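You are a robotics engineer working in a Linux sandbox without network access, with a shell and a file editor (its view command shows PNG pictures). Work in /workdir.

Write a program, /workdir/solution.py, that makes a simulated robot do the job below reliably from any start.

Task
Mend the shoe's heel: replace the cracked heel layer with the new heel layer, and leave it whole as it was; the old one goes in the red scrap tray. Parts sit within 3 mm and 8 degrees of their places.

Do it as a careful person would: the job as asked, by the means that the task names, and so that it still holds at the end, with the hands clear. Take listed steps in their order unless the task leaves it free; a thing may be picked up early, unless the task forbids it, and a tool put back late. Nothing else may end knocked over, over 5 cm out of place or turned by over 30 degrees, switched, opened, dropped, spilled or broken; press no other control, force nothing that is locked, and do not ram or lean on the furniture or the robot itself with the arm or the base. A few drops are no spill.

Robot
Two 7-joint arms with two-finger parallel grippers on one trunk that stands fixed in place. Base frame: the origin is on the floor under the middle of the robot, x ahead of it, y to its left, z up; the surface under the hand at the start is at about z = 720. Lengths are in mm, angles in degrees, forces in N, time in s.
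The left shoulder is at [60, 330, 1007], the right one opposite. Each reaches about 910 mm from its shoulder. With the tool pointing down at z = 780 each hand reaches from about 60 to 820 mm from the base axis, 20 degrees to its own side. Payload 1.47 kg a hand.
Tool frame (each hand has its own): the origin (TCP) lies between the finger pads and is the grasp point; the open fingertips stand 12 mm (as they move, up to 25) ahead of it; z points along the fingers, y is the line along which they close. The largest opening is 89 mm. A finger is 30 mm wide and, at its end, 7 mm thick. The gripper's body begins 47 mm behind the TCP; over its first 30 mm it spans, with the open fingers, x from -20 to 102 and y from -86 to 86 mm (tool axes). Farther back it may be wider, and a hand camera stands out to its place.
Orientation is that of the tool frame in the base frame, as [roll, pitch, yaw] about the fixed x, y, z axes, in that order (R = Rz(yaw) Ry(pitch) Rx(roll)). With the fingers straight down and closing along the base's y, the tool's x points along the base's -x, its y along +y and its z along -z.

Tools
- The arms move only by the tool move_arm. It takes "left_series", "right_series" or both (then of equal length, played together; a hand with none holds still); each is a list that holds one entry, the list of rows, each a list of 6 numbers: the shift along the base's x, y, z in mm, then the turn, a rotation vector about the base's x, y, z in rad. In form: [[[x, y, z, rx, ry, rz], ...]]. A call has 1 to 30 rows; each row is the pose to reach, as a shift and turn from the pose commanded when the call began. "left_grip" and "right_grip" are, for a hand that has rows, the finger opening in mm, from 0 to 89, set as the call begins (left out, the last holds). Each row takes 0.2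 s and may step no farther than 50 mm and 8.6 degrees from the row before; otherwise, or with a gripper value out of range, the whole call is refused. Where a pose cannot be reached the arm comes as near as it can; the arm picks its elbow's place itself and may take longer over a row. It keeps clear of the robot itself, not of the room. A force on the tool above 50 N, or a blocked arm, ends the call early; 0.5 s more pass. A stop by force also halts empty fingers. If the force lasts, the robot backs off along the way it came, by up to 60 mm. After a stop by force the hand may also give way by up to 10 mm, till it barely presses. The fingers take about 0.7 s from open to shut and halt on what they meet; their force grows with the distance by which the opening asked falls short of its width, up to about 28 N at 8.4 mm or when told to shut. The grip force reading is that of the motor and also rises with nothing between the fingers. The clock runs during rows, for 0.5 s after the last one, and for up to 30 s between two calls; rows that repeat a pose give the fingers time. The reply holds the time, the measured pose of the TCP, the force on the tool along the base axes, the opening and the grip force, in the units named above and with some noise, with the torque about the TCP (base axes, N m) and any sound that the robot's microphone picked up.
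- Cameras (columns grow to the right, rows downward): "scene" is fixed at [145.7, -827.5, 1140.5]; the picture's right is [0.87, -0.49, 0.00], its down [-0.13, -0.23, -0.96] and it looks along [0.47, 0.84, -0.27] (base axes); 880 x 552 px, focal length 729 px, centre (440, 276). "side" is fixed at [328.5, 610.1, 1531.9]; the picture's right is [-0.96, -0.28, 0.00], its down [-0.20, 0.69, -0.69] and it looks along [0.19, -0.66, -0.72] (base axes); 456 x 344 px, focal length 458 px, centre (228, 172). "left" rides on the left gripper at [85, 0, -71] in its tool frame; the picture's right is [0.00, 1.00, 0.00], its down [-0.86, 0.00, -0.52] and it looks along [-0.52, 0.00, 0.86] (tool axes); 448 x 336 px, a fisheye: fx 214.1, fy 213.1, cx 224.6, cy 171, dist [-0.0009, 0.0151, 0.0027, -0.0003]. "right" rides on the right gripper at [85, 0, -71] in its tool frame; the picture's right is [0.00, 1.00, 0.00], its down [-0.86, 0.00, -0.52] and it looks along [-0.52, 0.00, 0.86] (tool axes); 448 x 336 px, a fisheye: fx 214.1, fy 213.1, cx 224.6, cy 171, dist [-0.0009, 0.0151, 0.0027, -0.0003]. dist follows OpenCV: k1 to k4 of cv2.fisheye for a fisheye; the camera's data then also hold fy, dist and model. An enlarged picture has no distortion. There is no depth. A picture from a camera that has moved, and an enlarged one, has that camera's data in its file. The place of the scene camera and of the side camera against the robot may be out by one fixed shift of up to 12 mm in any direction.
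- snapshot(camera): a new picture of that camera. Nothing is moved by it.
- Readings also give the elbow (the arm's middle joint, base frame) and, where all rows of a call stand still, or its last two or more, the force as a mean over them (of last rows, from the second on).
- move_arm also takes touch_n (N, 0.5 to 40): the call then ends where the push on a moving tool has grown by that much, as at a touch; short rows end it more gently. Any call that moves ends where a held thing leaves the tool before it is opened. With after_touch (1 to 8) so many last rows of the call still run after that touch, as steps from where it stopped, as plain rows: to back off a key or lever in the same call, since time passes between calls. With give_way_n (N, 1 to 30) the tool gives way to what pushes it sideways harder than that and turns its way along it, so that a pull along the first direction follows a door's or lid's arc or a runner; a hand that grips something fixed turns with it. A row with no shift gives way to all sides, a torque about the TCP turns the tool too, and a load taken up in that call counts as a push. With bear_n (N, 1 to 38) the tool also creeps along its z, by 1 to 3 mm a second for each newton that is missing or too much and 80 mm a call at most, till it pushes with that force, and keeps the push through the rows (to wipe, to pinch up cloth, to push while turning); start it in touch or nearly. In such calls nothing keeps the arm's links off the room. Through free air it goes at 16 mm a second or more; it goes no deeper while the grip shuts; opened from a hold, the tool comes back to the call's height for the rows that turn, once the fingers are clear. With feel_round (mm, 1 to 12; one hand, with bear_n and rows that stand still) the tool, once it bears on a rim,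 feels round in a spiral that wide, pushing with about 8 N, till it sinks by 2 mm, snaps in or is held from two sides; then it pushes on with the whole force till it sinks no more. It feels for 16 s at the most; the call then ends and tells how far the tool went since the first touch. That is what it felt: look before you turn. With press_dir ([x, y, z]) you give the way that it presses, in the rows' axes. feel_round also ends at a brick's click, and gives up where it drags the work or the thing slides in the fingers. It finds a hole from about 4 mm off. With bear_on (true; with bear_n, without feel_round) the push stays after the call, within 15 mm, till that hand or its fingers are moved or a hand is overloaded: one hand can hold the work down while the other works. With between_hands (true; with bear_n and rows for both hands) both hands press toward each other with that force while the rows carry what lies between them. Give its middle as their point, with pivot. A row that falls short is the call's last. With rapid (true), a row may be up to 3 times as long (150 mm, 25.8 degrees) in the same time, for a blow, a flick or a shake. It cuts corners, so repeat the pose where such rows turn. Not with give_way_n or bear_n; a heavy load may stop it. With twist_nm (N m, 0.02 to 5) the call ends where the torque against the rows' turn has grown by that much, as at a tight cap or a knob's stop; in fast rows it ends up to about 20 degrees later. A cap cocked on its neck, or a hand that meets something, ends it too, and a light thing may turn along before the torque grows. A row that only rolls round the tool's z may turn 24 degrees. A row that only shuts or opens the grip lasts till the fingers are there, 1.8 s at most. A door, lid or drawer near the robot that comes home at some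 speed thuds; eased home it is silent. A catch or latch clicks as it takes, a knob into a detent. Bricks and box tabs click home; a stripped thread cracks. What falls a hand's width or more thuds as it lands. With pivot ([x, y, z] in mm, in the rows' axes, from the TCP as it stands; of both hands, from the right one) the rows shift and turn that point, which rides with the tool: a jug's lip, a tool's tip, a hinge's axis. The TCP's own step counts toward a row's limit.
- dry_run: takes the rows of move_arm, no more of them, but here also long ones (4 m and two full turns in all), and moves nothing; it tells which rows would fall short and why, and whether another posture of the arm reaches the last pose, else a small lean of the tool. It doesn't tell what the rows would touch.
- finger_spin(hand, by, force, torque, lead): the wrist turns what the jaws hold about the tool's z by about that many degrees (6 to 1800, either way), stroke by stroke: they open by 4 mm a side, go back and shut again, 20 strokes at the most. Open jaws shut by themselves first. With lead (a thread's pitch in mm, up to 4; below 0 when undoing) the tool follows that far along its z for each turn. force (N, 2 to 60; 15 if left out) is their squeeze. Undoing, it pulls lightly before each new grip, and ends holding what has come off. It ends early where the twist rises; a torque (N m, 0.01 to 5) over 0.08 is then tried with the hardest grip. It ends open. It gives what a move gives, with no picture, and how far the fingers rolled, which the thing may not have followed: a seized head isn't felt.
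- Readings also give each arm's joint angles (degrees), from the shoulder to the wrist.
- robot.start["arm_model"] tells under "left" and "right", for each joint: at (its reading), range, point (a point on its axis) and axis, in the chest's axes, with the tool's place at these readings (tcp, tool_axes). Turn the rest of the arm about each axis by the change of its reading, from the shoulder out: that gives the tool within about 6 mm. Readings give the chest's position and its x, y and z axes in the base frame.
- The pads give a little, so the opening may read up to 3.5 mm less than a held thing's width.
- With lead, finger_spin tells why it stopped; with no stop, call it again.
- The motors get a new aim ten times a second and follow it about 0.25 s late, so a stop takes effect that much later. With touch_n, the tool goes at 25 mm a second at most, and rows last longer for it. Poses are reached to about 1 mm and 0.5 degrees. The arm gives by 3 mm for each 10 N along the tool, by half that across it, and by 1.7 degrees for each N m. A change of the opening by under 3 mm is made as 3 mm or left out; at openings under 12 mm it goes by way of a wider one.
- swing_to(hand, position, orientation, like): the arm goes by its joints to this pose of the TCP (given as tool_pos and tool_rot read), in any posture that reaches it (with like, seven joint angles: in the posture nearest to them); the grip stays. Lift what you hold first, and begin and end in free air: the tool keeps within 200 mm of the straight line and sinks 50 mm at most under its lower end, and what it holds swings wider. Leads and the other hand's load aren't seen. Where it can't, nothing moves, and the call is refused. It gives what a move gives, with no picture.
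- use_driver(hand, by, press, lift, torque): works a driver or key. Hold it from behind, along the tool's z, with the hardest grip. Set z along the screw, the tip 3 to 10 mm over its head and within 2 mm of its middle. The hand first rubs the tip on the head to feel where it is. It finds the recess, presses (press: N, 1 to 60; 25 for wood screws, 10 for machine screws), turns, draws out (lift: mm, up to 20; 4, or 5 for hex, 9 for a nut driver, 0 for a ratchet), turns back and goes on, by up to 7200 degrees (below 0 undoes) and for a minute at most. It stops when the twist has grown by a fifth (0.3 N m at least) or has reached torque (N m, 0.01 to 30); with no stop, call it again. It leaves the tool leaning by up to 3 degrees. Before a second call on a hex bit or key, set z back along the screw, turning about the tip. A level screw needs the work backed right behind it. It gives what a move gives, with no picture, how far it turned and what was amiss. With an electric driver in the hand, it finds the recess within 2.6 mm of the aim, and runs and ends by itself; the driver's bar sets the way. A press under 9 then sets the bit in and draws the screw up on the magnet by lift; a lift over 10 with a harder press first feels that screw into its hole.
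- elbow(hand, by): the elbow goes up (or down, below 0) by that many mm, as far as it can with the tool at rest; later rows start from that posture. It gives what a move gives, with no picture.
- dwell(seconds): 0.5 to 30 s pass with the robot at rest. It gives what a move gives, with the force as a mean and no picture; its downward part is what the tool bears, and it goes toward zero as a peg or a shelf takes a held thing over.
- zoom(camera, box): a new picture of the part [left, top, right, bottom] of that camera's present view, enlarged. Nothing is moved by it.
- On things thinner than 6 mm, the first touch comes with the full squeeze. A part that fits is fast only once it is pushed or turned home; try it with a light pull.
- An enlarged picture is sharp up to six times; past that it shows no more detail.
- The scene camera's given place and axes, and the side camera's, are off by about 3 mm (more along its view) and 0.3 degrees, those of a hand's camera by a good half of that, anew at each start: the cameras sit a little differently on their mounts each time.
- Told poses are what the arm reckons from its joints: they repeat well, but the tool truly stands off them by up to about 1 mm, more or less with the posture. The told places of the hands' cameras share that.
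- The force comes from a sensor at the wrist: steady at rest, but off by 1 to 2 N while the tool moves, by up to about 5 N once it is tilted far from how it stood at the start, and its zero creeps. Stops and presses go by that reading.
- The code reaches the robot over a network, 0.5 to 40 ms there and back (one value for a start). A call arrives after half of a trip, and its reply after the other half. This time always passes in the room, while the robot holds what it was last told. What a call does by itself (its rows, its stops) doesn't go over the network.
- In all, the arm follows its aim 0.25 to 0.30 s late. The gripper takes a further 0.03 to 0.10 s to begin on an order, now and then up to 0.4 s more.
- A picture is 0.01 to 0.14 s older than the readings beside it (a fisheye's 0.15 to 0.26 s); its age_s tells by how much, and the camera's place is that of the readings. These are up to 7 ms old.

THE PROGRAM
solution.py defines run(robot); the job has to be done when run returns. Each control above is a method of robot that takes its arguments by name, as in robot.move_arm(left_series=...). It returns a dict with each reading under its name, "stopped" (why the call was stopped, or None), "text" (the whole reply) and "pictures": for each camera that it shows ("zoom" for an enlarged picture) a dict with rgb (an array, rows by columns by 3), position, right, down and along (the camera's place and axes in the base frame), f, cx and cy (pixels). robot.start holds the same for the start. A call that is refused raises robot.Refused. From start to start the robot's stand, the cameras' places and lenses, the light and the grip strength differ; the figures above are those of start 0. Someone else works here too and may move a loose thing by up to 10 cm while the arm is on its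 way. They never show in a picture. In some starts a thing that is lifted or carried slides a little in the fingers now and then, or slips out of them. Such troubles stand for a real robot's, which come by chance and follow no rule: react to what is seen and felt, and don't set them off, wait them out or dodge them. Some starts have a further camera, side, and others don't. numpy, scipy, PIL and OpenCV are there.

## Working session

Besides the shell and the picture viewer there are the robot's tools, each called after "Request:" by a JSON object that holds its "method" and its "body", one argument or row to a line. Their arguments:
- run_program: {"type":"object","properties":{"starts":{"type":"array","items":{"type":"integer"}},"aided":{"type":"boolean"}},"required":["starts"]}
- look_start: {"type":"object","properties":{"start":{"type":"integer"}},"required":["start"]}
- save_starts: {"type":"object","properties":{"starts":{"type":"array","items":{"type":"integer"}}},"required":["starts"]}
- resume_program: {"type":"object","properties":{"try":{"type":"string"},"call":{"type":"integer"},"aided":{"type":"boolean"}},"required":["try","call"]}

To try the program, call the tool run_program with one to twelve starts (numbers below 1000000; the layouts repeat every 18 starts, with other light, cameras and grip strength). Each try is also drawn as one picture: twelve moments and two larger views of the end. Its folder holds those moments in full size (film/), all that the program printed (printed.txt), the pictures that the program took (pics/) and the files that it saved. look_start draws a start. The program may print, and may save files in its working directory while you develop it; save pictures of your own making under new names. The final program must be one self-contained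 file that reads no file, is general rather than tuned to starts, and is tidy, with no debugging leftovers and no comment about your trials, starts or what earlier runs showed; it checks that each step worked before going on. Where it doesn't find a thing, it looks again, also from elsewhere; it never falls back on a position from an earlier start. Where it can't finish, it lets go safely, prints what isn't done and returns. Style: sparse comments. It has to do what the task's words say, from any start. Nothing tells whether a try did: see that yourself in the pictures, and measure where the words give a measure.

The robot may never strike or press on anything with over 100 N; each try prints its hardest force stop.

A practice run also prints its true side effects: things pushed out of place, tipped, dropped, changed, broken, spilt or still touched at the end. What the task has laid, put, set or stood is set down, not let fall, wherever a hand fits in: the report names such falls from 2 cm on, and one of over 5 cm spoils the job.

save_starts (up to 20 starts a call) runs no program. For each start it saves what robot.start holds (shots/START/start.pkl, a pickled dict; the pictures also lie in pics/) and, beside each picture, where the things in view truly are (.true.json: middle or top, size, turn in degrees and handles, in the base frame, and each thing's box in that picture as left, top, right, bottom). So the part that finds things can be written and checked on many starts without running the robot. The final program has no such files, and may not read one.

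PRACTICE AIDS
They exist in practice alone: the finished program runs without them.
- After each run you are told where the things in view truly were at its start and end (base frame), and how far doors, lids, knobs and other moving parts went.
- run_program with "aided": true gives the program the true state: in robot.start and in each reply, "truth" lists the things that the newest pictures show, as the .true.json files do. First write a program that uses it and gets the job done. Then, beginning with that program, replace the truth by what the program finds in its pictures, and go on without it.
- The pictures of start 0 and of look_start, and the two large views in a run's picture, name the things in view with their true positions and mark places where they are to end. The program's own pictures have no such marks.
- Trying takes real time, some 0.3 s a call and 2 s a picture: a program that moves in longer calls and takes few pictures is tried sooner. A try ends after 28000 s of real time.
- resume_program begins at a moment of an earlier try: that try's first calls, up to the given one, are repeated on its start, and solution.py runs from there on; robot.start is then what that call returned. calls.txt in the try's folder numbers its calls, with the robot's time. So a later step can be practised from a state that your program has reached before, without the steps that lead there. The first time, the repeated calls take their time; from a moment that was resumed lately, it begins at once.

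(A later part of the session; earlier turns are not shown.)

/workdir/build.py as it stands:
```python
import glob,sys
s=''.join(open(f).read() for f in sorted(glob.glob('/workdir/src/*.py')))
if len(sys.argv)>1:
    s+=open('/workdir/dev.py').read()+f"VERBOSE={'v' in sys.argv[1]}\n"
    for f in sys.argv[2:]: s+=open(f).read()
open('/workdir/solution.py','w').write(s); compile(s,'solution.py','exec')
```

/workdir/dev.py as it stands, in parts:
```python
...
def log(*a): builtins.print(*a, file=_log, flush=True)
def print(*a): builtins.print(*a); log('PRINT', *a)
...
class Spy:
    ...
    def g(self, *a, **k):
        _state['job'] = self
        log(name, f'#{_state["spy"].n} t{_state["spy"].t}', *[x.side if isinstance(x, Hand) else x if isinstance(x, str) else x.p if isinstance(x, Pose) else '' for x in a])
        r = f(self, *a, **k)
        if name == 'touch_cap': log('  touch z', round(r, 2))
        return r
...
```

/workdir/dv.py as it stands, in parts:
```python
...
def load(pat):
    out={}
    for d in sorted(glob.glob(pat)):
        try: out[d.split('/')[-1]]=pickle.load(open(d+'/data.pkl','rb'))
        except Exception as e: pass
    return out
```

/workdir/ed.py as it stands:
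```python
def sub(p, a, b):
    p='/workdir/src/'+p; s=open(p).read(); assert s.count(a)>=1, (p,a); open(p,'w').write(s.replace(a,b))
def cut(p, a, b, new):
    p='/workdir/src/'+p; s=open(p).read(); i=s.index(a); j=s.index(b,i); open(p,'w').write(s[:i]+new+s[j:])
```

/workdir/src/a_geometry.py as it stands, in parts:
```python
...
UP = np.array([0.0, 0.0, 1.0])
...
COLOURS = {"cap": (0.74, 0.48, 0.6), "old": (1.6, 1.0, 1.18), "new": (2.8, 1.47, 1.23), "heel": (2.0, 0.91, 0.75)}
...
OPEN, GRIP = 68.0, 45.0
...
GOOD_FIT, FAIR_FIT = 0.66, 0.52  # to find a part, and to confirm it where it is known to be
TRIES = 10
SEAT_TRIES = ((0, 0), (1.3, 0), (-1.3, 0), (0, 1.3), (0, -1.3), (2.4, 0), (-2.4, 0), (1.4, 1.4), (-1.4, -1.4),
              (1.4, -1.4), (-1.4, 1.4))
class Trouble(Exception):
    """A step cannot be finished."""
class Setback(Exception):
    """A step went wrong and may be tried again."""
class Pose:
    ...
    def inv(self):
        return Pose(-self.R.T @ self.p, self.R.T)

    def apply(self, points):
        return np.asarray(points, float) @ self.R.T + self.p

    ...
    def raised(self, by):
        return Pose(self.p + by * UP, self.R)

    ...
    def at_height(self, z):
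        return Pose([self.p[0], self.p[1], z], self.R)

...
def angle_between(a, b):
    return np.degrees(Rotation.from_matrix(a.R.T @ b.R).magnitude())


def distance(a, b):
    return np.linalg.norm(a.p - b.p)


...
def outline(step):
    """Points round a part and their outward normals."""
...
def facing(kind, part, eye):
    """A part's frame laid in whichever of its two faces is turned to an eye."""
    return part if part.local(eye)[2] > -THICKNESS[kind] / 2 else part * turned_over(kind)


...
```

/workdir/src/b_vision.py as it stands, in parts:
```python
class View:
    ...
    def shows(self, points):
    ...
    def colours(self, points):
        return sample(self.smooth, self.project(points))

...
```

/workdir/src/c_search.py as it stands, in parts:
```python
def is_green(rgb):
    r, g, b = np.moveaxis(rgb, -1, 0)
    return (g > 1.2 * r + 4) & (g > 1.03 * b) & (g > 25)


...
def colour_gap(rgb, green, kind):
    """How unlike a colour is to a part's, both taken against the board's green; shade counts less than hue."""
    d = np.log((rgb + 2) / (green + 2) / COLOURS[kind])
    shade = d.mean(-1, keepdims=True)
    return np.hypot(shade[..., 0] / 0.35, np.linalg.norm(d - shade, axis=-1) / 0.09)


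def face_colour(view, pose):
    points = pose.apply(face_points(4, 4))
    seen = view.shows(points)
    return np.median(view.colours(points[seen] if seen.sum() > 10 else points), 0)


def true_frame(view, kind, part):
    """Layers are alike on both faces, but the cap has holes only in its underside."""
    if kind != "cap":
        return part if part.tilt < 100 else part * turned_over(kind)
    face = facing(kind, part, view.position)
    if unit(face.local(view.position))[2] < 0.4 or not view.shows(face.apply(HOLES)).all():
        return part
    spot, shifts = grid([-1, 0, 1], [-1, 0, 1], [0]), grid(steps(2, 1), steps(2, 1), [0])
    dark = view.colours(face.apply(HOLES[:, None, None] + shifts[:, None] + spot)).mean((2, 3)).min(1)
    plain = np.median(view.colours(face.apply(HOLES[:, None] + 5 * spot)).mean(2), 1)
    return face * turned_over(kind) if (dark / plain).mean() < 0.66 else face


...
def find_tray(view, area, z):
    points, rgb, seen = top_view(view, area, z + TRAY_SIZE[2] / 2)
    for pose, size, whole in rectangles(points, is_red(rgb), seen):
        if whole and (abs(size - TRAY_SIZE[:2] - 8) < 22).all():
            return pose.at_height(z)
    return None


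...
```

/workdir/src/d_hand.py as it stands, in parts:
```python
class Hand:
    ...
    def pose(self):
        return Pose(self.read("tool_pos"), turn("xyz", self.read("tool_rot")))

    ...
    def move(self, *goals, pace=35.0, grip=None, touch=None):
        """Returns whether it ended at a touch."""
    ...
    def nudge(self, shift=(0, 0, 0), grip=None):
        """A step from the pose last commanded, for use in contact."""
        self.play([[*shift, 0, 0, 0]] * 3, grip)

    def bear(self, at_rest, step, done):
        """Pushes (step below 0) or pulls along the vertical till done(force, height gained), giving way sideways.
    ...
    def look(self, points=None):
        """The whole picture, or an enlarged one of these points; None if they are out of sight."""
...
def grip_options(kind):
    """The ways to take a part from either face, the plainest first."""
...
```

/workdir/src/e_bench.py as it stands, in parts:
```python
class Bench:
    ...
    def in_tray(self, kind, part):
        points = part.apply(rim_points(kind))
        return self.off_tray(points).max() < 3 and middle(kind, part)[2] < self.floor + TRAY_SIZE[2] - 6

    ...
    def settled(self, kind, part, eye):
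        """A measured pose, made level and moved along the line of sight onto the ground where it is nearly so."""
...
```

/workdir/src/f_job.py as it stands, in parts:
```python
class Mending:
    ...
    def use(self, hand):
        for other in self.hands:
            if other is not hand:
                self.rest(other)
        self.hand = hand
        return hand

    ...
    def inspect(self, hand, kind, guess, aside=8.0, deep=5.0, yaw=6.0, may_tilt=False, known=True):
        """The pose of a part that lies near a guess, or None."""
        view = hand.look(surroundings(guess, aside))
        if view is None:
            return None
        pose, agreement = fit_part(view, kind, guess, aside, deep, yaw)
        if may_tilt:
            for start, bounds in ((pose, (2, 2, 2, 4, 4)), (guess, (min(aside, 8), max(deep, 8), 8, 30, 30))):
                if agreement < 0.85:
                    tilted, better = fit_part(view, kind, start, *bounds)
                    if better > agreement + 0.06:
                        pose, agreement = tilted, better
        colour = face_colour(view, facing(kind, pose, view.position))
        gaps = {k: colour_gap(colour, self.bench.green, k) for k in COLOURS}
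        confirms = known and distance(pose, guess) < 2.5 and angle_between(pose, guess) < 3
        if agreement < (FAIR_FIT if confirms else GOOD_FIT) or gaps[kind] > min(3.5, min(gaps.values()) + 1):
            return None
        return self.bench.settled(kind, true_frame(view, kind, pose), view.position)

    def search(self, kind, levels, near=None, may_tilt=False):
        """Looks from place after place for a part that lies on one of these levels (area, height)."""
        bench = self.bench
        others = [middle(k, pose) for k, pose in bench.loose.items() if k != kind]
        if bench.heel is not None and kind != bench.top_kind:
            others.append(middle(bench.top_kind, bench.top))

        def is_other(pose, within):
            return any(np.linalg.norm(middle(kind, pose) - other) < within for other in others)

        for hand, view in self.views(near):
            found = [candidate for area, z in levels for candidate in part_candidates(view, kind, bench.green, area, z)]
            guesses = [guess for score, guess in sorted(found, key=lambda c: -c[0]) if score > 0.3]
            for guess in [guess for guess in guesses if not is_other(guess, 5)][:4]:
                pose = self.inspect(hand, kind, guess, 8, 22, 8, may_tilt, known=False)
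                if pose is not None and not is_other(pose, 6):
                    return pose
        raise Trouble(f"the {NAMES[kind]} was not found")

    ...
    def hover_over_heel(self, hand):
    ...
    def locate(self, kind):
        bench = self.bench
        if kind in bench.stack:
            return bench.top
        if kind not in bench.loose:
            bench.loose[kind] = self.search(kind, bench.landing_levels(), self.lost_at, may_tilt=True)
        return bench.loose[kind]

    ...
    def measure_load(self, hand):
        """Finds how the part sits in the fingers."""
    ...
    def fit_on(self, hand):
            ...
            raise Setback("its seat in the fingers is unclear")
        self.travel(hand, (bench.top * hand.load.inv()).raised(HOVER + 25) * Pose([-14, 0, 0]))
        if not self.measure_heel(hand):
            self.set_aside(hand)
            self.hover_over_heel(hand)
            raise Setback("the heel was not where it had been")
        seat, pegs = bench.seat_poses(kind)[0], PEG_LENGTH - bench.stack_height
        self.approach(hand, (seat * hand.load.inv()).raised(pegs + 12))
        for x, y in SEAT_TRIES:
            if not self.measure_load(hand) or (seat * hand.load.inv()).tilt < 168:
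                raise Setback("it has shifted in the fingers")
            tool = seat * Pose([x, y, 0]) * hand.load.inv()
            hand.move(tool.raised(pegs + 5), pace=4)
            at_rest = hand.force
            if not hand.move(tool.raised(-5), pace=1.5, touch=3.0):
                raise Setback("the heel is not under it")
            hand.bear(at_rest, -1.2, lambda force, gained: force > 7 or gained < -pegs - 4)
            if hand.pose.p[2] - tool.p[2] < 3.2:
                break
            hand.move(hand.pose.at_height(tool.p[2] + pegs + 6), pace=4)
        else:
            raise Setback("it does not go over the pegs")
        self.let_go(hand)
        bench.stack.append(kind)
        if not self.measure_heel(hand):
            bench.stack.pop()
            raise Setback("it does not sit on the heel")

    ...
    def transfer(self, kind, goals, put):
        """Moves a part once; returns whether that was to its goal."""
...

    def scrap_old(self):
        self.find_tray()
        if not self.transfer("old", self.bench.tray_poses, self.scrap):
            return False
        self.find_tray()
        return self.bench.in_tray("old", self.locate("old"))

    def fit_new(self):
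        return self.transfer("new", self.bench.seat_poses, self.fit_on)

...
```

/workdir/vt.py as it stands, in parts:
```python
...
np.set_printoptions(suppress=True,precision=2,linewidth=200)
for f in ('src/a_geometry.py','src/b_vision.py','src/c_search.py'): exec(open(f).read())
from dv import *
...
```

```bash
cd /workdir && python3 - <<'E'
from ed import *
sub('c_search.py','''def true_frame(view''','''def green_round(view, face, usual):
    """The board's colour in the light that falls round a part."""
    rim, normal = outline(4.0)
    ring = face.apply(rim + 12 * normal - 10 * UP)
    rgb = view.colours(ring)
    green = rgb[view.shows(ring) & is_green(rgb)]
    return np.median(green, 0) if len(green) > 10 else usual


def true_frame(view''')
cut('f_job.py','        colour = face_colour(view, facing(kind, pose, view.position))','    def search(','''        confirms = known and distance(pose, guess) < 2.5 and angle_between(pose, guess) < 3
        if agreement < (FAIR_FIT if confirms else GOOD_FIT) or not self.has_colour(view, kind, pose, known):
            return None
        return self.bench.settled(kind, true_frame(view, kind, pose), view.position)

    def has_colour(self, view, kind, pose, known):
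        """Whether a face may be this part's; where the part is not known to be, no other may be much likelier."""
        face, green = facing(kind, pose, view.position), self.bench.green
        if face.p[2] < self.bench.floor + 25:
            green = green_round(view, face, green)
        gaps = {k: colour_gap(face_colour(view, face), green, k) for k in COLOURS}
        return gaps[kind] < 3.5 and (known or gaps[kind] < min(gaps.values()) + 1)

''')
cut('f_job.py','    def scrap_old(','    def fit_new(','''    def scrap_old(self):
        self.find_tray()
        if self.bench.in_tray("old", self.locate("old")):
            return True
        self.transfer("old", self.bench.tray_poses, self.scrap)
        return False

''')
cut('f_job.py','        for x, y in SEAT_TRIES:','        else:\n            raise Setback("it does not go over','''        highest = -np.inf
        for x, y in SEAT_TRIES:
            if not self.measure_load(hand) or (seat * hand.load.inv()).tilt < 168:
                raise Setback("it has shifted in the fingers")
            tool = seat * Pose([x, y, 0]) * hand.load.inv()
            hand.move(tool.raised(pegs + 5), pace=4)
            at_rest = hand.force
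            if not hand.move(tool.raised(-5), pace=1.5, touch=3.0):
                raise Setback("the heel is not under it")
            hand.bear(at_rest, -1.2, lambda force, gained: force > 10 or gained < -pegs - 4)
            proud = hand.pose.p[2] - tool.p[2]
            if proud < 3.2 or proud < min(highest - 2.5, 4.5):
                break
            highest = max(highest, proud)
            hand.move(hand.pose.at_height(tool.p[2] + pegs + 6), pace=4)
''')
sub('a_geometry.py','TRIES = 10','TRIES = 12')
E
python3 build.py q
```

```text
(no output)
```

Request:
{"method": "run_program", "body": {
  "starts": [0,24,26,36,37,38,39,40,41,42,43,44],
  "aided": true
}}

```text
start 0: the program ran to its end; ended at 271 s after 184 calls; force stops 0; side effects: none; picture: runs/028_start0/film.png
truly, at the start (base frame, mm): new heel layer middle [490.0, 201.0, 741.0], turned -82.0 degrees; black rubber heel cap middle [510.0, 68.0, 864.0], turned -90.0 degrees; cracked heel layer middle [510.0, 68.0, 854.0], turned -90.0 degrees; heel scrap top [460.0, -240.0, 734.0], turned -90.0 degrees; brown shoe on its stand middle [510.0, -20.0, 797.0], turned -90.0 degrees; red scrap tray middle [460.0, -240.0, 744.0], turned -90.0 degrees; green work board middle [460.0, 0.0, 728.0], turned -90.0 degrees
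truly, at the end (base frame, mm): new heel layer middle [511.0, 67.0, 854.0], turned -90.0 degrees; black rubber heel cap middle [510.0, 68.0, 864.0], turned -90.0 degrees; cracked heel layer middle [462.0, -242.0, 738.0], turned -75.0 degrees; heel scrap top [460.0, -240.0, 734.0], turned -90.0 degrees; red scrap tray middle [460.0, -240.0, 744.0], turned -90.0 degrees; cream brush cup middle [660.0, -370.0, 768.0], turned -90.0 degrees; brown shoe on its stand middle [510.0, -20.0, 797.0], turned -90.0 degrees
Setback: it slipped out of the fingers.
The heel is mended.

start 24: the program ran to its end; ended at 258 s after 187 calls; force stops 0; side effects: none; picture: runs/028_start24/film.png
truly, at the start (base frame, mm): new heel layer middle [490.0, 201.0, 741.0], turned -82.0 degrees; black rubber heel cap middle [510.0, 68.0, 864.0], turned -90.0 degrees; cracked heel layer middle [510.0, 68.0, 854.0], turned -90.0 degrees; heel scrap top [460.0, -240.0, 734.0], turned -90.0 degrees; brown shoe on its stand middle [510.0, -20.0, 797.0], turned -90.0 degrees; red scrap tray middle [460.0, -240.0, 744.0], turned -90.0 degrees; green work board middle [460.0, 0.0, 728.0], turned -90.0 degrees; cream brush cup middle [660.0, -370.0, 768.0], turned -90.0 degrees
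truly, at the end (base frame, mm): new heel layer middle [510.0, 67.0, 854.0], turned -90.0 degrees; black rubber heel cap middle [510.0, 68.0, 864.0], turned -90.0 degrees; cracked heel layer middle [462.0, -242.0, 738.0], turned -75.0 degrees; heel scrap top [460.0, -240.0, 734.0], turned -90.0 degrees; red scrap tray middle [460.0, -240.0, 744.0], turned -90.0 degrees; cream brush cup middle [660.0, -370.0, 768.0], turned -90.0 degrees; brown shoe on its stand middle [510.0, -20.0, 797.0], turned -90.0 degrees
Setback: it slipped out of the fingers.
The heel is mended.

start 26: the program ran to its end; ended at 259 s after 179 calls; force stops 0; side effects: none; picture: runs/028_start26/film.png
truly, at the start (base frame, mm): new heel layer middle [440.0, 201.0, 741.0], turned -82.0 degrees; black rubber heel cap middle [460.0, 68.0, 864.0], turned -90.0 degrees; cracked heel layer middle [460.0, 68.0, 854.0], turned -90.0 degrees; heel scrap top [410.0, -240.0, 734.0], turned -90.0 degrees; brown shoe on its stand middle [460.0, -19.0, 797.0], turned -90.0 degrees; green work board middle [410.0, 0.0, 728.0], turned -90.0 degrees; red scrap tray middle [410.0, -240.0, 744.0], turned -90.0 degrees
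truly, at the end (base frame, mm): new heel layer middle [461.0, 68.0, 854.0], turned -90.0 degrees; black rubber heel cap middle [460.0, 68.0, 864.0], turned -90.0 degrees; cracked heel layer middle [412.0, -245.0, 738.0], turned 91.0 degrees; heel scrap top [410.0, -240.0, 734.0], turned -90.0 degrees; red scrap tray middle [410.0, -240.0, 744.0], turned -90.0 degrees; cream brush cup middle [610.0, -370.0, 768.0], turned -90.0 degrees; brown shoe on its stand middle [460.0, -20.0, 797.0], turned -90.0 degrees; steel dish for used swabs middle [600.0, -500.0, 729.0], turned -2.0 degrees
The heel is mended.

start 36: the program ran to its end; ended at 260 s after 184 calls; force stops 0; side effects: none; picture: runs/028_start36/film.png
truly, at the start (base frame, mm): new heel layer middle [490.0, 201.0, 741.0], turned -82.0 degrees; black rubber heel cap middle [510.0, 68.0, 864.0], turned -90.0 degrees; cracked heel layer middle [510.0, 68.0, 854.0], turned -90.0 degrees; heel scrap top [460.0, -240.0, 734.0], turned -90.0 degrees; brown shoe on its stand middle [510.0, -20.0, 797.0], turned -90.0 degrees; red scrap tray middle [460.0, -240.0, 744.0], turned -90.0 degrees; green work board middle [460.0, 0.0, 728.0], turned -90.0 degrees
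truly, at the end (base frame, mm): new heel layer middle [510.0, 67.0, 854.0], turned -90.0 degrees; black rubber heel cap middle [510.0, 68.0, 864.0], turned -90.0 degrees; cracked heel layer middle [462.0, -245.0, 738.0], turned 91.0 degrees; heel scrap top [460.0, -240.0, 734.0], turned -90.0 degrees; red scrap tray middle [460.0, -240.0, 744.0], turned -90.0 degrees; cream brush cup middle [660.0, -370.0, 768.0], turned -90.0 degrees; brown shoe on its stand middle [510.0, -20.0, 797.0], turned -90.0 degrees
The heel is mended.

start 37: the program ran to its end; ended at 255 s after 182 calls; force stops 0; side effects: none; picture: runs/028_start37/film.png
truly, at the start (base frame, mm): new heel layer middle [490.0, 251.0, 741.0], turned -82.0 degrees; black rubber heel cap middle [510.0, 118.0, 864.0], turned -90.0 degrees; cracked heel layer middle [510.0, 118.0, 854.0], turned -90.0 degrees; heel scrap top [460.0, -190.0, 734.0], turned -90.0 degrees; brown shoe on its stand middle [510.0, 30.0, 797.0], turned -90.0 degrees; red scrap tray middle [460.0, -190.0, 744.0], turned -90.0 degrees; green work board middle [460.0, 50.0, 728.0], turned -90.0 degrees
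truly, at the end (base frame, mm): new heel layer middle [510.0, 118.0, 854.0], turned -90.0 degrees; black rubber heel cap middle [510.0, 118.0, 864.0], turned -90.0 degrees; cracked heel layer middle [464.0, -191.0, 738.0], turned -75.0 degrees; heel scrap top [460.0, -190.0, 734.0], turned -90.0 degrees; red scrap tray middle [460.0, -190.0, 744.0], turned -90.0 degrees; cream brush cup middle [660.0, -320.0, 768.0], turned -90.0 degrees; brown shoe on its stand middle [510.0, 30.0, 797.0], turned -90.0 degrees; steel dish for used swabs middle [650.0, -450.0, 729.0], turned -2.0 degrees; green work board middle [460.0, 50.0, 728.0], turned -90.0 degrees
Setback: it slipped out of the fingers.
The heel is mended.

start 38: the program ran to its end; ended at 243 s after 174 calls; force stops 0; side effects: none; picture: runs/028_start38/film.png
truly, at the start (base frame, mm): new heel layer middle [440.0, 201.0, 741.0], turned -82.0 degrees; black rubber heel cap middle [460.0, 68.0, 864.0], turned -90.0 degrees; cracked heel layer middle [460.0, 68.0, 854.0], turned -90.0 degrees; heel scrap top [410.0, -240.0, 734.0], turned -90.0 degrees; brown shoe on its stand middle [460.0, -20.0, 797.0], turned -90.0 degrees; red scrap tray middle [410.0, -240.0, 744.0], turned -90.0 degrees; green work board middle [410.0, 0.0, 728.0], turned -90.0 degrees
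truly, at the end (base frame, mm): new heel layer middle [460.0, 67.0, 854.0], turned -90.0 degrees; black rubber heel cap middle [460.0, 68.0, 864.0], turned -90.0 degrees; cracked heel layer middle [414.0, -243.0, 738.0], turned -75.0 degrees; heel scrap top [410.0, -240.0, 734.0], turned -90.0 degrees; red scrap tray middle [410.0, -240.0, 744.0], turned -90.0 degrees; cream brush cup middle [610.0, -370.0, 768.0], turned -90.0 degrees; brown shoe on its stand middle [460.0, -20.0, 797.0], turned -90.0 degrees; steel dish for used swabs middle [600.0, -500.0, 729.0], turned -2.0 degrees
The heel is mended.

start 39: the program ran to its end; ended at 234 s after 166 calls; force stops 0; side effects: none; picture: runs/028_start39/film.png
truly, at the start (base frame, mm): new heel layer middle [490.0, 201.0, 741.0], turned -82.0 degrees; black rubber heel cap middle [510.0, 68.0, 864.0], turned -90.0 degrees; cracked heel layer middle [510.0, 68.0, 854.0], turned -90.0 degrees; heel scrap top [460.0, -240.0, 734.0], turned -90.0 degrees; brown shoe on its stand middle [510.0, -19.0, 797.0], turned -90.0 degrees; red scrap tray middle [460.0, -240.0, 744.0], turned -90.0 degrees
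truly, at the end (base frame, mm): new heel layer middle [510.0, 67.0, 854.0], turned -90.0 degrees; black rubber heel cap middle [510.0, 68.0, 864.0], turned -90.0 degrees; cracked heel layer middle [462.0, -243.0, 738.0], turned -75.0 degrees; heel scrap top [460.0, -240.0, 734.0], turned -90.0 degrees; red scrap tray middle [460.0, -240.0, 744.0], turned -90.0 degrees; cream brush cup middle [660.0, -370.0, 768.0], turned -90.0 degrees; brown shoe on its stand middle [510.0, -20.0, 797.0], turned -90.0 degrees
The heel is mended.

start 40: the program ran to its end; ended at 252 s after 180 calls; force stops 0; side effects: none; picture: runs/028_start40/film.png
truly, at the start (base frame, mm): new heel layer middle [490.0, 251.0, 741.0], turned -82.0 degrees; black rubber heel cap middle [510.0, 118.0, 864.0], turned -90.0 degrees; cracked heel layer middle [510.0, 118.0, 854.0], turned -90.0 degrees; heel scrap top [460.0, -190.0, 734.0], turned -90.0 degrees; brown shoe on its stand middle [510.0, 30.0, 797.0], turned -90.0 degrees; green work board middle [460.0, 50.0, 728.0], turned -90.0 degrees; red scrap tray middle [460.0, -190.0, 744.0], turned -90.0 degrees
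truly, at the end (base frame, mm): new heel layer middle [510.0, 118.0, 854.0], turned -90.0 degrees; black rubber heel cap middle [510.0, 118.0, 864.0], turned -90.0 degrees; cracked heel layer middle [463.0, -194.0, 738.0], turned 90.0 degrees; heel scrap top [460.0, -190.0, 734.0], turned -90.0 degrees; red scrap tray middle [460.0, -190.0, 744.0], turned -90.0 degrees; cream brush cup middle [660.0, -320.0, 768.0], turned -90.0 degrees; brown shoe on its stand middle [510.0, 30.0, 797.0], turned -90.0 degrees; steel dish for used swabs middle [650.0, -450.0, 729.0], turned -2.0 degrees; green work board middle [460.0, 50.0, 728.0], turned -90.0 degrees
The heel is mended.

start 41: the program ran to its end; ended at 242 s after 166 calls; force stops 0; side effects: none; picture: runs/028_start41/film.png
truly, at the start (base frame, mm): new heel layer middle [440.0, 201.0, 741.0], turned -82.0 degrees; black rubber heel cap middle [460.0, 68.0, 864.0], turned -90.0 degrees; cracked heel layer middle [460.0, 68.0, 854.0], turned -90.0 degrees; heel scrap top [410.0, -240.0, 734.0], turned -90.0 degrees; brown shoe on its stand middle [460.0, -20.0, 797.0], turned -90.0 degrees; red scrap tray middle [410.0, -240.0, 744.0], turned -90.0 degrees; green work board middle [410.0, 0.0, 728.0], turned -90.0 degrees
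truly, at the end (base frame, mm): new heel layer middle [461.0, 67.0, 854.0], turned -90.0 degrees; black rubber heel cap middle [460.0, 68.0, 864.0], turned -90.0 degrees; cracked heel layer middle [412.0, -244.0, 738.0], turned 90.0 degrees; heel scrap top [410.0, -240.0, 734.0], turned -90.0 degrees; red scrap tray middle [410.0, -240.0, 744.0], turned -90.0 degrees; cream brush cup middle [610.0, -370.0, 768.0], turned -90.0 degrees; brown shoe on its stand middle [460.0, -20.0, 797.0], turned -90.0 degrees; steel dish for used swabs middle [600.0, -500.0, 729.0], turned -2.0 degrees
The heel is mended.

start 42: the program ran to its end; ended at 233 s after 162 calls; force stops 0; side effects: none; picture: runs/028_start42/film.png
truly, at the start (base frame, mm): new heel layer middle [490.0, 201.0, 741.0], turned -82.0 degrees; black rubber heel cap middle [510.0, 68.0, 864.0], turned -90.0 degrees; cracked heel layer middle [510.0, 68.0, 854.0], turned -90.0 degrees; heel scrap top [460.0, -240.0, 734.0], turned -90.0 degrees; brown shoe on its stand middle [510.0, -20.0, 797.0], turned -90.0 degrees; red scrap tray middle [460.0, -240.0, 744.0], turned -90.0 degrees; green work board middle [460.0, 0.0, 728.0], turned -90.0 degrees; cream brush cup middle [660.0, -370.0, 768.0], turned -90.0 degrees
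truly, at the end (base frame, mm): new heel layer middle [510.0, 68.0, 854.0], turned -90.0 degrees; black rubber heel cap middle [510.0, 68.0, 864.0], turned -90.0 degrees; cracked heel layer middle [463.0, -245.0, 738.0], turned -75.0 degrees; heel scrap top [460.0, -240.0, 734.0], turned -90.0 degrees; red scrap tray middle [460.0, -240.0, 744.0], turned -90.0 degrees; cream brush cup middle [660.0, -370.0, 768.0], turned -90.0 degrees; brown shoe on its stand middle [510.0, -20.0, 797.0], turned -90.0 degrees
The heel is mended.

start 43: the program ran to its end; ended at 254 s after 175 calls; force stops 0; side effects: none; picture: runs/028_start43/film.png
truly, at the start (base frame, mm): new heel layer middle [490.0, 251.0, 741.0], turned -82.0 degrees; black rubber heel cap middle [510.0, 118.0, 864.0], turned -90.0 degrees; cracked heel layer middle [510.0, 118.0, 854.0], turned -90.0 degrees; heel scrap top [460.0, -190.0, 734.0], turned -90.0 degrees; brown shoe on its stand middle [510.0, 30.0, 797.0], turned -90.0 degrees; red scrap tray middle [460.0, -190.0, 744.0], turned -90.0 degrees; green work board middle [460.0, 50.0, 728.0], turned -90.0 degrees; cream brush cup middle [660.0, -320.0, 768.0], turned -90.0 degrees
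truly, at the end (base frame, mm): new heel layer middle [511.0, 118.0, 854.0], turned -89.0 degrees; black rubber heel cap middle [510.0, 118.0, 864.0], turned -89.0 degrees; cracked heel layer middle [462.0, -194.0, 738.0], turned 90.0 degrees; heel scrap top [460.0, -190.0, 734.0], turned -90.0 degrees; red scrap tray middle [460.0, -190.0, 744.0], turned -90.0 degrees; cream brush cup middle [660.0, -320.0, 768.0], turned -90.0 degrees; brown shoe on its stand middle [510.0, 30.0, 797.0], turned -90.0 degrees; steel dish for used swabs middle [650.0, -450.0, 729.0], turned -2.0 degrees; green work board middle [460.0, 50.0, 728.0], turned -90.0 degrees
The heel is mended.

start 44: the program ran to its end; ended at 264 s after 194 calls; force stops 0; side effects: none; picture: runs/028_start44/film.png
truly, at the start (base frame, mm): new heel layer middle [440.0, 201.0, 741.0], turned -82.0 degrees; black rubber heel cap middle [460.0, 68.0, 864.0], turned -90.0 degrees; cracked heel layer middle [460.0, 68.0, 854.0], turned -90.0 degrees; heel scrap top [410.0, -240.0, 734.0], turned -90.0 degrees; brown shoe on its stand middle [460.0, -20.0, 797.0], turned -90.0 degrees; red scrap tray middle [410.0, -240.0, 744.0], turned -90.0 degrees; green work board middle [410.0, 0.0, 728.0], turned -90.0 degrees
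truly, at the end (base frame, mm): new heel layer middle [461.0, 68.0, 854.0], turned -90.0 degrees; black rubber heel cap middle [460.0, 68.0, 864.0], turned -90.0 degrees; cracked heel layer middle [413.0, -244.0, 738.0], turned -75.0 degrees; heel scrap top [410.0, -240.0, 734.0], turned -90.0 degrees; red scrap tray middle [410.0, -240.0, 744.0], turned -90.0 degrees; cream brush cup middle [610.0, -370.0, 768.0], turned -90.0 degrees; brown shoe on its stand middle [460.0, -20.0, 797.0], turned -90.0 degrees; steel dish for used swabs middle [600.0, -500.0, 729.0], turned -2.0 degrees
The heel is mended.
```

```bash
cd /workdir && cat > ins.py <<'E'
import glob,re,sys,numpy as np
for run in sorted(sum([glob.glob(f'runs/{b}_*') for b in sys.argv[1:]],[])):
    out=[];cur=None
    for l in open(run+'/log.txt'):
        if l.startswith('fit_on'): cur=dict(side=l.split()[-1],tries=[],kind=None); out.append(cur)
        elif cur is not None and l.startswith('  bear -1.2'):
            p=np.array(l.split('[')[1].split(']')[0].split(),float); cur['tries'].append(p)
        elif cur is not None and l.startswith('  fit') and cur['kind'] is None: cur['kind']=l.split()[1]
        elif l.startswith('let_go'): cur=None
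    print(run[5:],' | '.join(f"{c['kind']} {c['side'][0]} n{len(c['tries'])} d{np.round(c['tries'][-1]-c['tries'][0],1)[:2]}" for c in out if c['tries']))
E
python3 ins.py 027 028; grep -h "bear 1.5" runs/028*/log.txt | awk '{m=0; for(i=3;i<=NF&&$i!="->";i++){split($i,a,"/"); if(a[1]<m)m=a[1]}; if(m<-2)printf "%s ", m} END{print ""}';  grep -h "bear -1.5" runs/028*/log.txt | awk '{m=0; for(i=3;i<=NF&&$i!="->";i++){split($i,a,"/"); if(a[1]>m)m=a[1]}; printf "%s ", m} END{print ""}'; grep -h -A3 "bear -1.5" runs/028_start0/log.txt | cut -c1-200;  grep -h "snap" runs/028*/log.txt | sed 's/.* F //' | tr '\n' ' ' | sed 's/w 0.0 2[0-9.]* ..heard: snap..//g'
```

```text
027_start24 new l n1 d[0. 0.] | cap l n1 d[0. 0.]
027_start25 new l n1 d[0. 0.] | cap l n1 d[0. 0.]
027_start26 new l n3 d[-0.3  1.1] | cap l n1 d[0. 0.]
027_start27 new l n1 d[0. 0.] | cap l n3 d[0.4 0.8]
027_start28 new l n1 d[0. 0.] | cap l n5 d[-0.4  0.2]
027_start29 new l n1 d[0. 0.] | cap l n1 d[0. 0.]
027_start30 new l n1 d[0. 0.] | cap l n1 d[0. 0.]
027_start31 new l n1 d[0. 0.] | cap l n1 d[0. 0.]
027_start32 new l n1 d[0. 0.] | cap r n1 d[0. 0.]
027_start33 new l n1 d[0. 0.] | cap l n1 d[0. 0.]
027_start34 new l n1 d[0. 0.] | cap l n1 d[0. 0.]
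027_start35 new l n1 d[0. 0.] | cap l n1 d[0. 0.]
028_start0 new l n1 d[0. 0.] | cap l n1 d[0. 0.]
028_start24 new l n1 d[0. 0.] | cap l n1 d[0. 0.]
028_start26 new l n1 d[0. 0.] | cap l n1 d[0. 0.]
028_start36 new l n1 d[0. 0.] | cap l n3 d[-0.3  0.9]
028_start37 new l n1 d[0. 0.] | cap l n1 d[0. 0.]
028_start38 new l n1 d[0. 0.] | cap l n1 d[0. 0.]
028_start39 new l n1 d[0. 0.] | cap l n1 d[0. 0.]
028_start40 new l n1 d[0. 0.] | cap l n1 d[0. 0.]
028_start41 new l n1 d[0. 0.] | cap l n1 d[0. 0.]
028_start42 new l n1 d[0. 0.] | cap l n1 d[0. 0.]
028_start43 new l n1 d[0. 0.] | cap l n1 d[0. 0.]
028_start44 new l n2 d[-0.5 -2.6] | cap l n1 d[0. 0.]
-8.4 -10.0 -16.0 -7.0 -11.0 -15.1 -10.9 -10.2 -2.6 -6.9 -8.2 -10.7 
18.2 19.6 22.7 18.1 20.4 21.3 20.7 20.6 20.1 20.8 42.0 41.1 
  bear -1.5 0.0/0.0 0.0/0.0 -0.3/-1.2 0.6/-3.0 2.3/-3.1 5.7/-3.3 6.7/-3.4 9.7/-3.5 11.6/-3.6 12.6/-3.6 14.5/-4.4 15.7/-4.5 18.2/-4.5 -> [511.7  65.2 894.7] [0.6 0.  1.3]
touch_cap #178 t259.4 left
   #181 t264.6 l [511.3  65.  894.5] F [ 0.2 -0.1  0.7] w 0.0 21.8 [] stopped in row 12 (left hand): the force on the tool changed by as much as 
  touch z 869.5
[-2.8  2.4 14.8]   [-2.9  2.  19.7]   [-3.4  0.8 22.7]   [-4.   3.2 14. ]   [-1.7  1.3 19.8]   [-3.4  2.7 21.3]   [-4.1  2.1 20.6]   [-2.9  1.2 20.4]   [-2.9  1.6 16.6]   [-4.4  2.7 20.9]   [1.2 0.9 2.4] w 58.0 28.0 ['heard: snap']  [ 1.3 -0.6  1.1] w 58.1 27.8 ['heard: snap']  
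```

```bash
cd /workdir && cat x_weight.py; grep -l "WEIGHT\|weight" runs/*/log.txt | head; for r in 020 021 022 024; do echo $r; tail -22 runs/${r}_start0/log.txt | cut -c1-140 | grep -v "fit " | tail -18 | head -3; done
```

```text
def _weigh(self):
    b = self.bench; hand = self.use(self.hands[0])
    self.hover_over_heel(hand)
    tool = b.top * grip_options("cap")[0].raised(-6)
    hand.move(tool, pace=4); hand.nudge(); f0 = hand.force; hand.nudge(grip=GRIP)
    hand.bear(f0, 1.5, lambda f, g: g > 6)
    hand.look(); log(_T['brown shoe on its stand'])
    hand.move(tool, pace=2); hand.nudge(grip=OPEN); hand.move(tool.raised(60))
    raise Trouble('test')
Mending.fit_new = _weigh
020
   #91 t136.9 l [414.5 101.1 826.2] F [0.5 0.9 0.3] w 67.9 0.0 [] stopped in row 4 (left hand): the force on the tool changed by as much as 
LEAN    something is in the way
search #92 t138.2 cap  
021
LEAN   lifted True turn 0.5 shift [-0.7  0.1  0.4] 55.9
let_go #124 t183.5 left
LEAN -18 4 2.2 False dz 0.36 w 55.9 27.5 [ 0.9 -0.1  1.1]
022
PRINT Setback: it is not where it was.
recover #148 t210.9
search #149 t213.3 cap  
024
MEET left 450 80 1000 0 0(h90):NO 90(h0):ok 180(h270):ok 270(h180):ok
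MEET left 450 80 1000 25 0(h115):ok 90(h25):ok 180(h295):ok 270(h205):ok
   dry left hand would fall short: row 17, 18 (row 17: joint 7 at its end (1 is at the shoulder); short by 4.0 mm and 71.0 degrees; another 
```

```bash
cd /workdir && cat > x_weight.py <<'E'
def _weigh(self):
    b = self.bench; hand = self.use(self.hands[0])
    for give, back in ((0.15, 0), (0.0, 0), (0.0, 0.3)):
        self.hover_over_heel(hand)
        tool = b.top * grip_options("cap")[0].raised(-3)
        hand.move(tool, pace=4); hand.nudge(); f0 = hand.force; hand.nudge(grip=GRIP); p0 = hand.pose.p; out = []
        for i in range(14):
            f = hand.force - f0
            hand.nudge(np.r_[give * f[:2], 1.5] - back * b.heel.R[:, 0]); g = hand.pose.p - p0
            out.append(f'{(hand.force - f0).round(0)[1:]}{g[1:].round(1)}')
            if g[2] > 8: break
        log('WEIGHT', give, back, *out)
        hand.look(); t = _T['brown shoe on its stand']; log('WEIGHT', t['centre'], t['tilt'])
        hand.move(tool, pace=2); hand.nudge(grip=OPEN); hand.move(tool.raised(60)); hand.look(); t = _T['brown shoe on its stand']; log('WEIGHT', t['centre'], t['tilt'])
    raise Trouble('test')
Mending.fit_new = _weigh
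E
python3 build.py q x_weight.py
```

```text
(no output)
```

Request:
{"method": "run_program", "body": {
  "starts": [38,43],
  "aided": true
}}

```text
start 38: the program ran to its end; ended at 303 s after 280 calls; force stops 0; side effects: heel shoe tipped; heel shoe was pushed out of place; picture: runs/029_start38/film.png
truly, at the start (base frame, mm): new heel layer middle [440.0, 201.0, 741.0], turned -82.0 degrees; black rubber heel cap middle [460.0, 68.0, 864.0], turned -90.0 degrees; cracked heel layer middle [460.0, 68.0, 854.0], turned -90.0 degrees; heel scrap top [410.0, -240.0, 734.0], turned -90.0 degrees; brown shoe on its stand middle [460.0, -20.0, 797.0], turned -90.0 degrees; red scrap tray middle [410.0, -240.0, 744.0], turned -90.0 degrees; green work board middle [410.0, 0.0, 728.0], turned -90.0 degrees
truly, at the end (base frame, mm): new heel layer middle [440.0, 201.0, 741.0], turned -82.0 degrees; black rubber heel cap middle [364.0, 138.0, 735.0], turned -90.0 degrees; cracked heel layer middle [414.0, -245.0, 738.0], turned 90.0 degrees; heel scrap top [410.0, -240.0, 734.0], turned -90.0 degrees; red scrap tray middle [410.0, -240.0, 744.0], turned -90.0 degrees; cream brush cup middle [610.0, -370.0, 768.0], turned -90.0 degrees; brown shoe on its stand middle [471.0, 57.0, 805.0], turned -101.0 degrees; steel dish for used swabs middle [600.0, -500.0, 729.0], turned -2.0 degrees
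Setback: the arm fell short.
Stopped: the heel was not found. Not done: fit the new layer; press the cap home.

start 43: the program ran to its end; ended at 342 s after 285 calls; force stops 0; side effects: heel shoe tipped; heel shoe was pushed out of place; picture: runs/029_start43/film.png
truly, at the start (base frame, mm): new heel layer middle [490.0, 251.0, 741.0], turned -82.0 degrees; black rubber heel cap middle [510.0, 118.0, 864.0], turned -90.0 degrees; cracked heel layer middle [510.0, 118.0, 854.0], turned -90.0 degrees; heel scrap top [460.0, -190.0, 734.0], turned -90.0 degrees; brown shoe on its stand middle [510.0, 30.0, 797.0], turned -90.0 degrees; red scrap tray middle [460.0, -190.0, 744.0], turned -90.0 degrees; green work board middle [460.0, 50.0, 728.0], turned -90.0 degrees; cream brush cup middle [660.0, -320.0, 768.0], turned -90.0 degrees
truly, at the end (base frame, mm): new heel layer middle [490.0, 251.0, 741.0], turned -82.0 degrees; black rubber heel cap middle [421.0, 194.0, 735.0], turned -90.0 degrees; cracked heel layer middle [463.0, -192.0, 738.0], turned -75.0 degrees; heel scrap top [460.0, -190.0, 734.0], turned -90.0 degrees; red scrap tray middle [460.0, -190.0, 744.0], turned -90.0 degrees; cream brush cup middle [660.0, -320.0, 768.0], turned -90.0 degrees; steel dish for used swabs middle [650.0, -450.0, 729.0], turned -2.0 degrees; green work board middle [460.0, 50.0, 728.0], turned -90.0 degrees
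Setback: the arm fell short.
Setback: the arm fell short.
Stopped: the heel was not found. Not done: fit the new layer; press the cap home.
```

```bash
cd /workdir && grep -h "WEIGHT\|bear 1.5" runs/029*/log.txt | sed 's/  */ /g' | cut -c1-420
```

```text
 bear 1.5 0.3/0.0 0.3/0.0 -2.5/0.0 -5.4/0.0 -11.9/0.0 -0.2/5.6 -> [460.8 62. 889.1] [ 0.3 -0.1 -0.2]
 bear 1.5 0.1/0.0 0.0/0.0 -0.4/1.4 -0.4/2.7 -0.2/4.3 -> [460.9 63.2 879.1] [ 0.1 0. -0.2]
WEIGHT 0.15 0 [-0. -4.][0.2 0.1] [-1. -8.][0.2 0.2] [ 2. -10.][0.2 0.4] [ -2. -18.][0.2 0.6] [ -1. -18.][-0.3 1.1] [ -2. -19.][-0.8 1.7] [ -5. -21.][-1.4 2.5] [ -5. -21.][-2.7 4. ] [ -6. -22.][-3.9 5.3] [ -6. -22.][-4.8 6.3] [ -7. -24.][-6.1 7.6] [ -7. -24.][-6.8 9.2]
WEIGHT [459.0, -23.0, 800.0] 4
WEIGHT [460.0, -16.0, 797.0] 0
WEIGHT 0.0 0 [-0. -4.][0.2 0.1] [-1. -7.][0.2 0.2] [ 2. -10.][0.2 0.3] [ -0. -16.][0.2 0.4] [ -1. -18.][-0.3 1.1] [ -4. -21.][-0.8 2. ] [ -5. -22.][-1.5 2.8] [ -6. -23.][-2.3 3.6] [ -6. -22.][-1.9 5.2] [ -6. -23.][-2.1 6.6] [ -6. -23.][-2.5 7.9] [ -6. -23.][-1.9 8.9]
WEIGHT [458.0, -15.0, 800.0] 4
WEIGHT [459.0, -10.0, 797.0] 0
WEIGHT 0.0 0.3 [ 0. -3.][0.2 0.1] [-1. -6.][0.2 0.2] [-2. -9.][0.1 0.4] [ -2. -10.][0.2 0.5] [ -4. -16.][0.7 0.5] [ -3. -16.][0.9 0.7] [ -5. -17.][0.8 1.1] [ -6. -21.][1.5 1.7] [ -7. -21.][1.4 1.8] [ -6. -22.][1.5 4.4] [ -6. -21.][2.3 5.6] [ -6. -23.][2.4 6.5] [ -6. -23.][2.3 8.4]
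WEIGHT [457.0, -5.0, 799.0] 3
 bear 1.5 0.6/0.0 0.7/0.0 -2.7/0.0 -0.2/3.1 -> [510. 113.1 886.5] [ 0. -0.1 -0.2]
 bear 1.5 0.0/0.0 -0.1/0.0 -0.4/2.2 -0.3/3.1 -> [511. 112.6 876.7] [ 0.1 0.1 -0.3]
WEIGHT 0.15 0 [ 0. -3.][0.1 0.1] [-0. -5.][0.2 0.3] [ 1. -8.][0.3 0.7] [ -1. -11.][0.3 0.9] [ -2. -16.][0.4 1. ] [ -2. -18.][-0.4 1.6] [ -3. -20.][-0.9 2.2] [ -3. -20.][-1.7 3.4] [ -4. -21.][-2.6 4.5] [ -5. -22.][-3.8 5.4] [ -6. -23.][-4.8 6.9] [ -6. -23.][-6.1 8.3]
WEIGHT [510.0, 27.0, 799.0] 3
WEIGHT [510.0, 34.0, 797.0] 0
WEIGHT 0.0 0 [-0. -1.][0.1 0.1] [ 1. -7.][0.1 0.3] [-0. -8.][0.1 0.5] [ 2. -12.][0.1 0.9] [ -2. -17.][-0.1 1.3] [ -3. -18.][-0.9 2.1] [ -4. -20.][-1.5 2.4] [ -5. -21.][-1.8 3.6] [ -6. -22.][-2.8 4.4] [ -6. -22.][-2.6 5.6] [ -6. -22.][-2.9 7.4] [ -6. -22.][-3.1 8.9]
WEIGHT [509.0, 34.0, 800.0] 4
WEIGHT 0.15 0 [-0. -2.][0.2 0.1] [-1. -8.][0.2 0.3] [-1. -8.][0.2 0.4] [ -2. -13.][0.1 0.5] [ -1. -16.][-0.3 1. ] [ -2. -18.][-0.7 1.3] [ -3. -20.][-1.2 2.2] [ -4. -21.][-1.7 2.9] [ -5. -22.][-3.1 4.4] [ -5. -22.][-3.9 5.4] [ -5. -22.][-5.5 7.1] [ -6. -23.][-6.3 7.9] [ -6. -23.][-7.1 9. ]
WEIGHT [509.0, 34.0, 800.0] 4
WEIGHT [510.0, 42.0, 797.0] 0
WEIGHT 0.0 0 [-0. -1.][0.1 0.2] [-1. -5.][0.1 0.4] [ -2. -10.][0.3 0.7] [ 1. -13.][0. 1.1] [ -1. -15.][-0.1 1.3] [ -3. -18.][-0.8 2.2] [ -3. -20.][-1.6 3.1] [ -5. -22.][-2.2 3.9] [ -6. -22.][-3. 5.] [ -6. -22.][-2.6 6.8] [ -6. -22.][-2.5 8.2]
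WEIGHT [508.0, 42.0, 800.0] 3
WEIGHT [510.0, 46.0, 797.0] 0
WEIGHT 0.0 0.3 [-0. -2.][0.1 0.1] [-2. -7.][0.1 0.3] [ -2. -10.][0.1 0.4] [ -4. -10.][0.3 0.8] [ -4. -15.][0.6 1.1] [ -4. -17.][0.7 1.3] [ -4. -16.][0.8 1.5] [ -6. -20.][0.3 2.3] [ -7. -22.][0.4 3. ] [ -6. -21.][0.8 4.3] [ -8. -23.][0.6 4.6] [ -6. -22.][1.4 6.7] [ -7. -23.][0.7 7.6] [ -7. -22.][1.8 9.3]
WEIGHT [507.0, 51.0, 800.0] 4
```

```bash
cd /workdir && grep -A14 "WEIGHT 0.0 0.3" runs/029_start38/log.txt | tail -14 | cut -c1-170; sed -n '100,175p' runs/029_start38/calls.txt | cut -c1-150 | tail -32
```

```text
WEIGHT [457.0, -5.0, 799.0] 3
PRINT Setback: the arm fell short.
recover #149 t209.8
  fit heel #154 ag 0.38 [469.4  84.2 851.9] yaw -87.8 tilt 0.0 ERR [ 10.4 -59.4   1.9] 2.2 truetilt 50 gap [4.7 4.2 2.9 2.1] 0.2s
search #154 t215.7 heel  
  fit heel #159 ag 0.34 [515.2  73.1 860.5] yaw 19.3 tilt 0.0 ERR [ 27.5 -69.9  10.5] 120.3 truetilt 50 gap [5.3 4.6 2.3 1.3] 0.2s
  fit heel #160 ag 0.32 [481.   25.5 830.1] yaw -98.9 tilt 0.0 ERR [  -6.7 -117.5  -19.9] 2.1 truetilt 50 gap [6.1 5.1 1.4 0.6] 0.2s
  fit heel #161 ag 0.29 [494.1 107.  857.7] yaw -75.0 tilt 0.0 ERR [  6.4 -36.    7.7] 26.0 truetilt 50 gap [5.  4.7 3.4 2.3] 0.2s
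  fit heel #165 ag 0.47 [477.4  49.3 847.9] yaw -96.3 tilt 0.0 ERR [-10.4 -93.6  -2.1] 4.7 truetilt 50 gap [5.8 5.  2.1 0.8] 0.2s
  fit heel #166 ag 0.42 [504.1  78.6 864. ] yaw -176.2 tilt 0.0 ERR [ 16.4 -64.4  14. ] -75.2 truetilt 50 gap [5.5 4.9 2.4 1.1] 0.1s
  fit heel #167 ag 0.42 [472.1  67.9 842. ] yaw 3.9 tilt 0.0 ERR [-15.6 -75.1  -8. ] 104.9 truetilt 50 gap [6.  5.4 2.6 1.1] 0.1s
  fit heel #171 ag 0.31 [481.9 117.9 873.2] yaw -91.1 tilt 0.0 ERR [ -5.8 -25.1  23.2] 9.9 truetilt 50 gap [5.7 5.2 3.2 1.8] 0.2s
  fit heel #172 ag 0.40 [493.6  56.6 866.5] yaw -83.6 tilt 0.0 ERR [  5.9 -86.4  16.5] 17.4 truetilt 50 gap [5.8 5.  2.2 0.7] 0.2s
  fit heel #173 ag 0.41 [493.5  56.4 866.4] yaw -83.6 tilt 0.0 ERR [  5.8 -86.6  16.4] 17.4 truetilt 50 gap [5.8 5.  2.  0.6] 0.2s
144 204.3 s move_arm
145 205.5 s move_arm
146 206.6 s move_arm
147 207.8 s move_arm
148 207.8 s snapshot
149 209.8 s move_arm
150 211.6 s move_arm
151 213.3 s move_arm
152 214.5 s move_arm
153 215.7 s move_arm
154 215.7 s zoom
155 215.9 s dry_run
156 217.4 s move_arm
157 218.6 s move_arm
158 218.6 s snapshot
159 218.8 s zoom
160 219.0 s zoom
161 219.2 s zoom
162 219.4 s dry_run
163 221.0 s move_arm
164 221.0 s snapshot
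165 221.2 s zoom
166 221.4 s zoom
167 221.6 s zoom
168 221.7 s dry_run
169 223.5 s move_arm
170 223.5 s snapshot
171 223.7 s zoom
172 223.9 s zoom
173 224.2 s zoom
174 224.4 s dry_run
175 226.7 s move_arm
```

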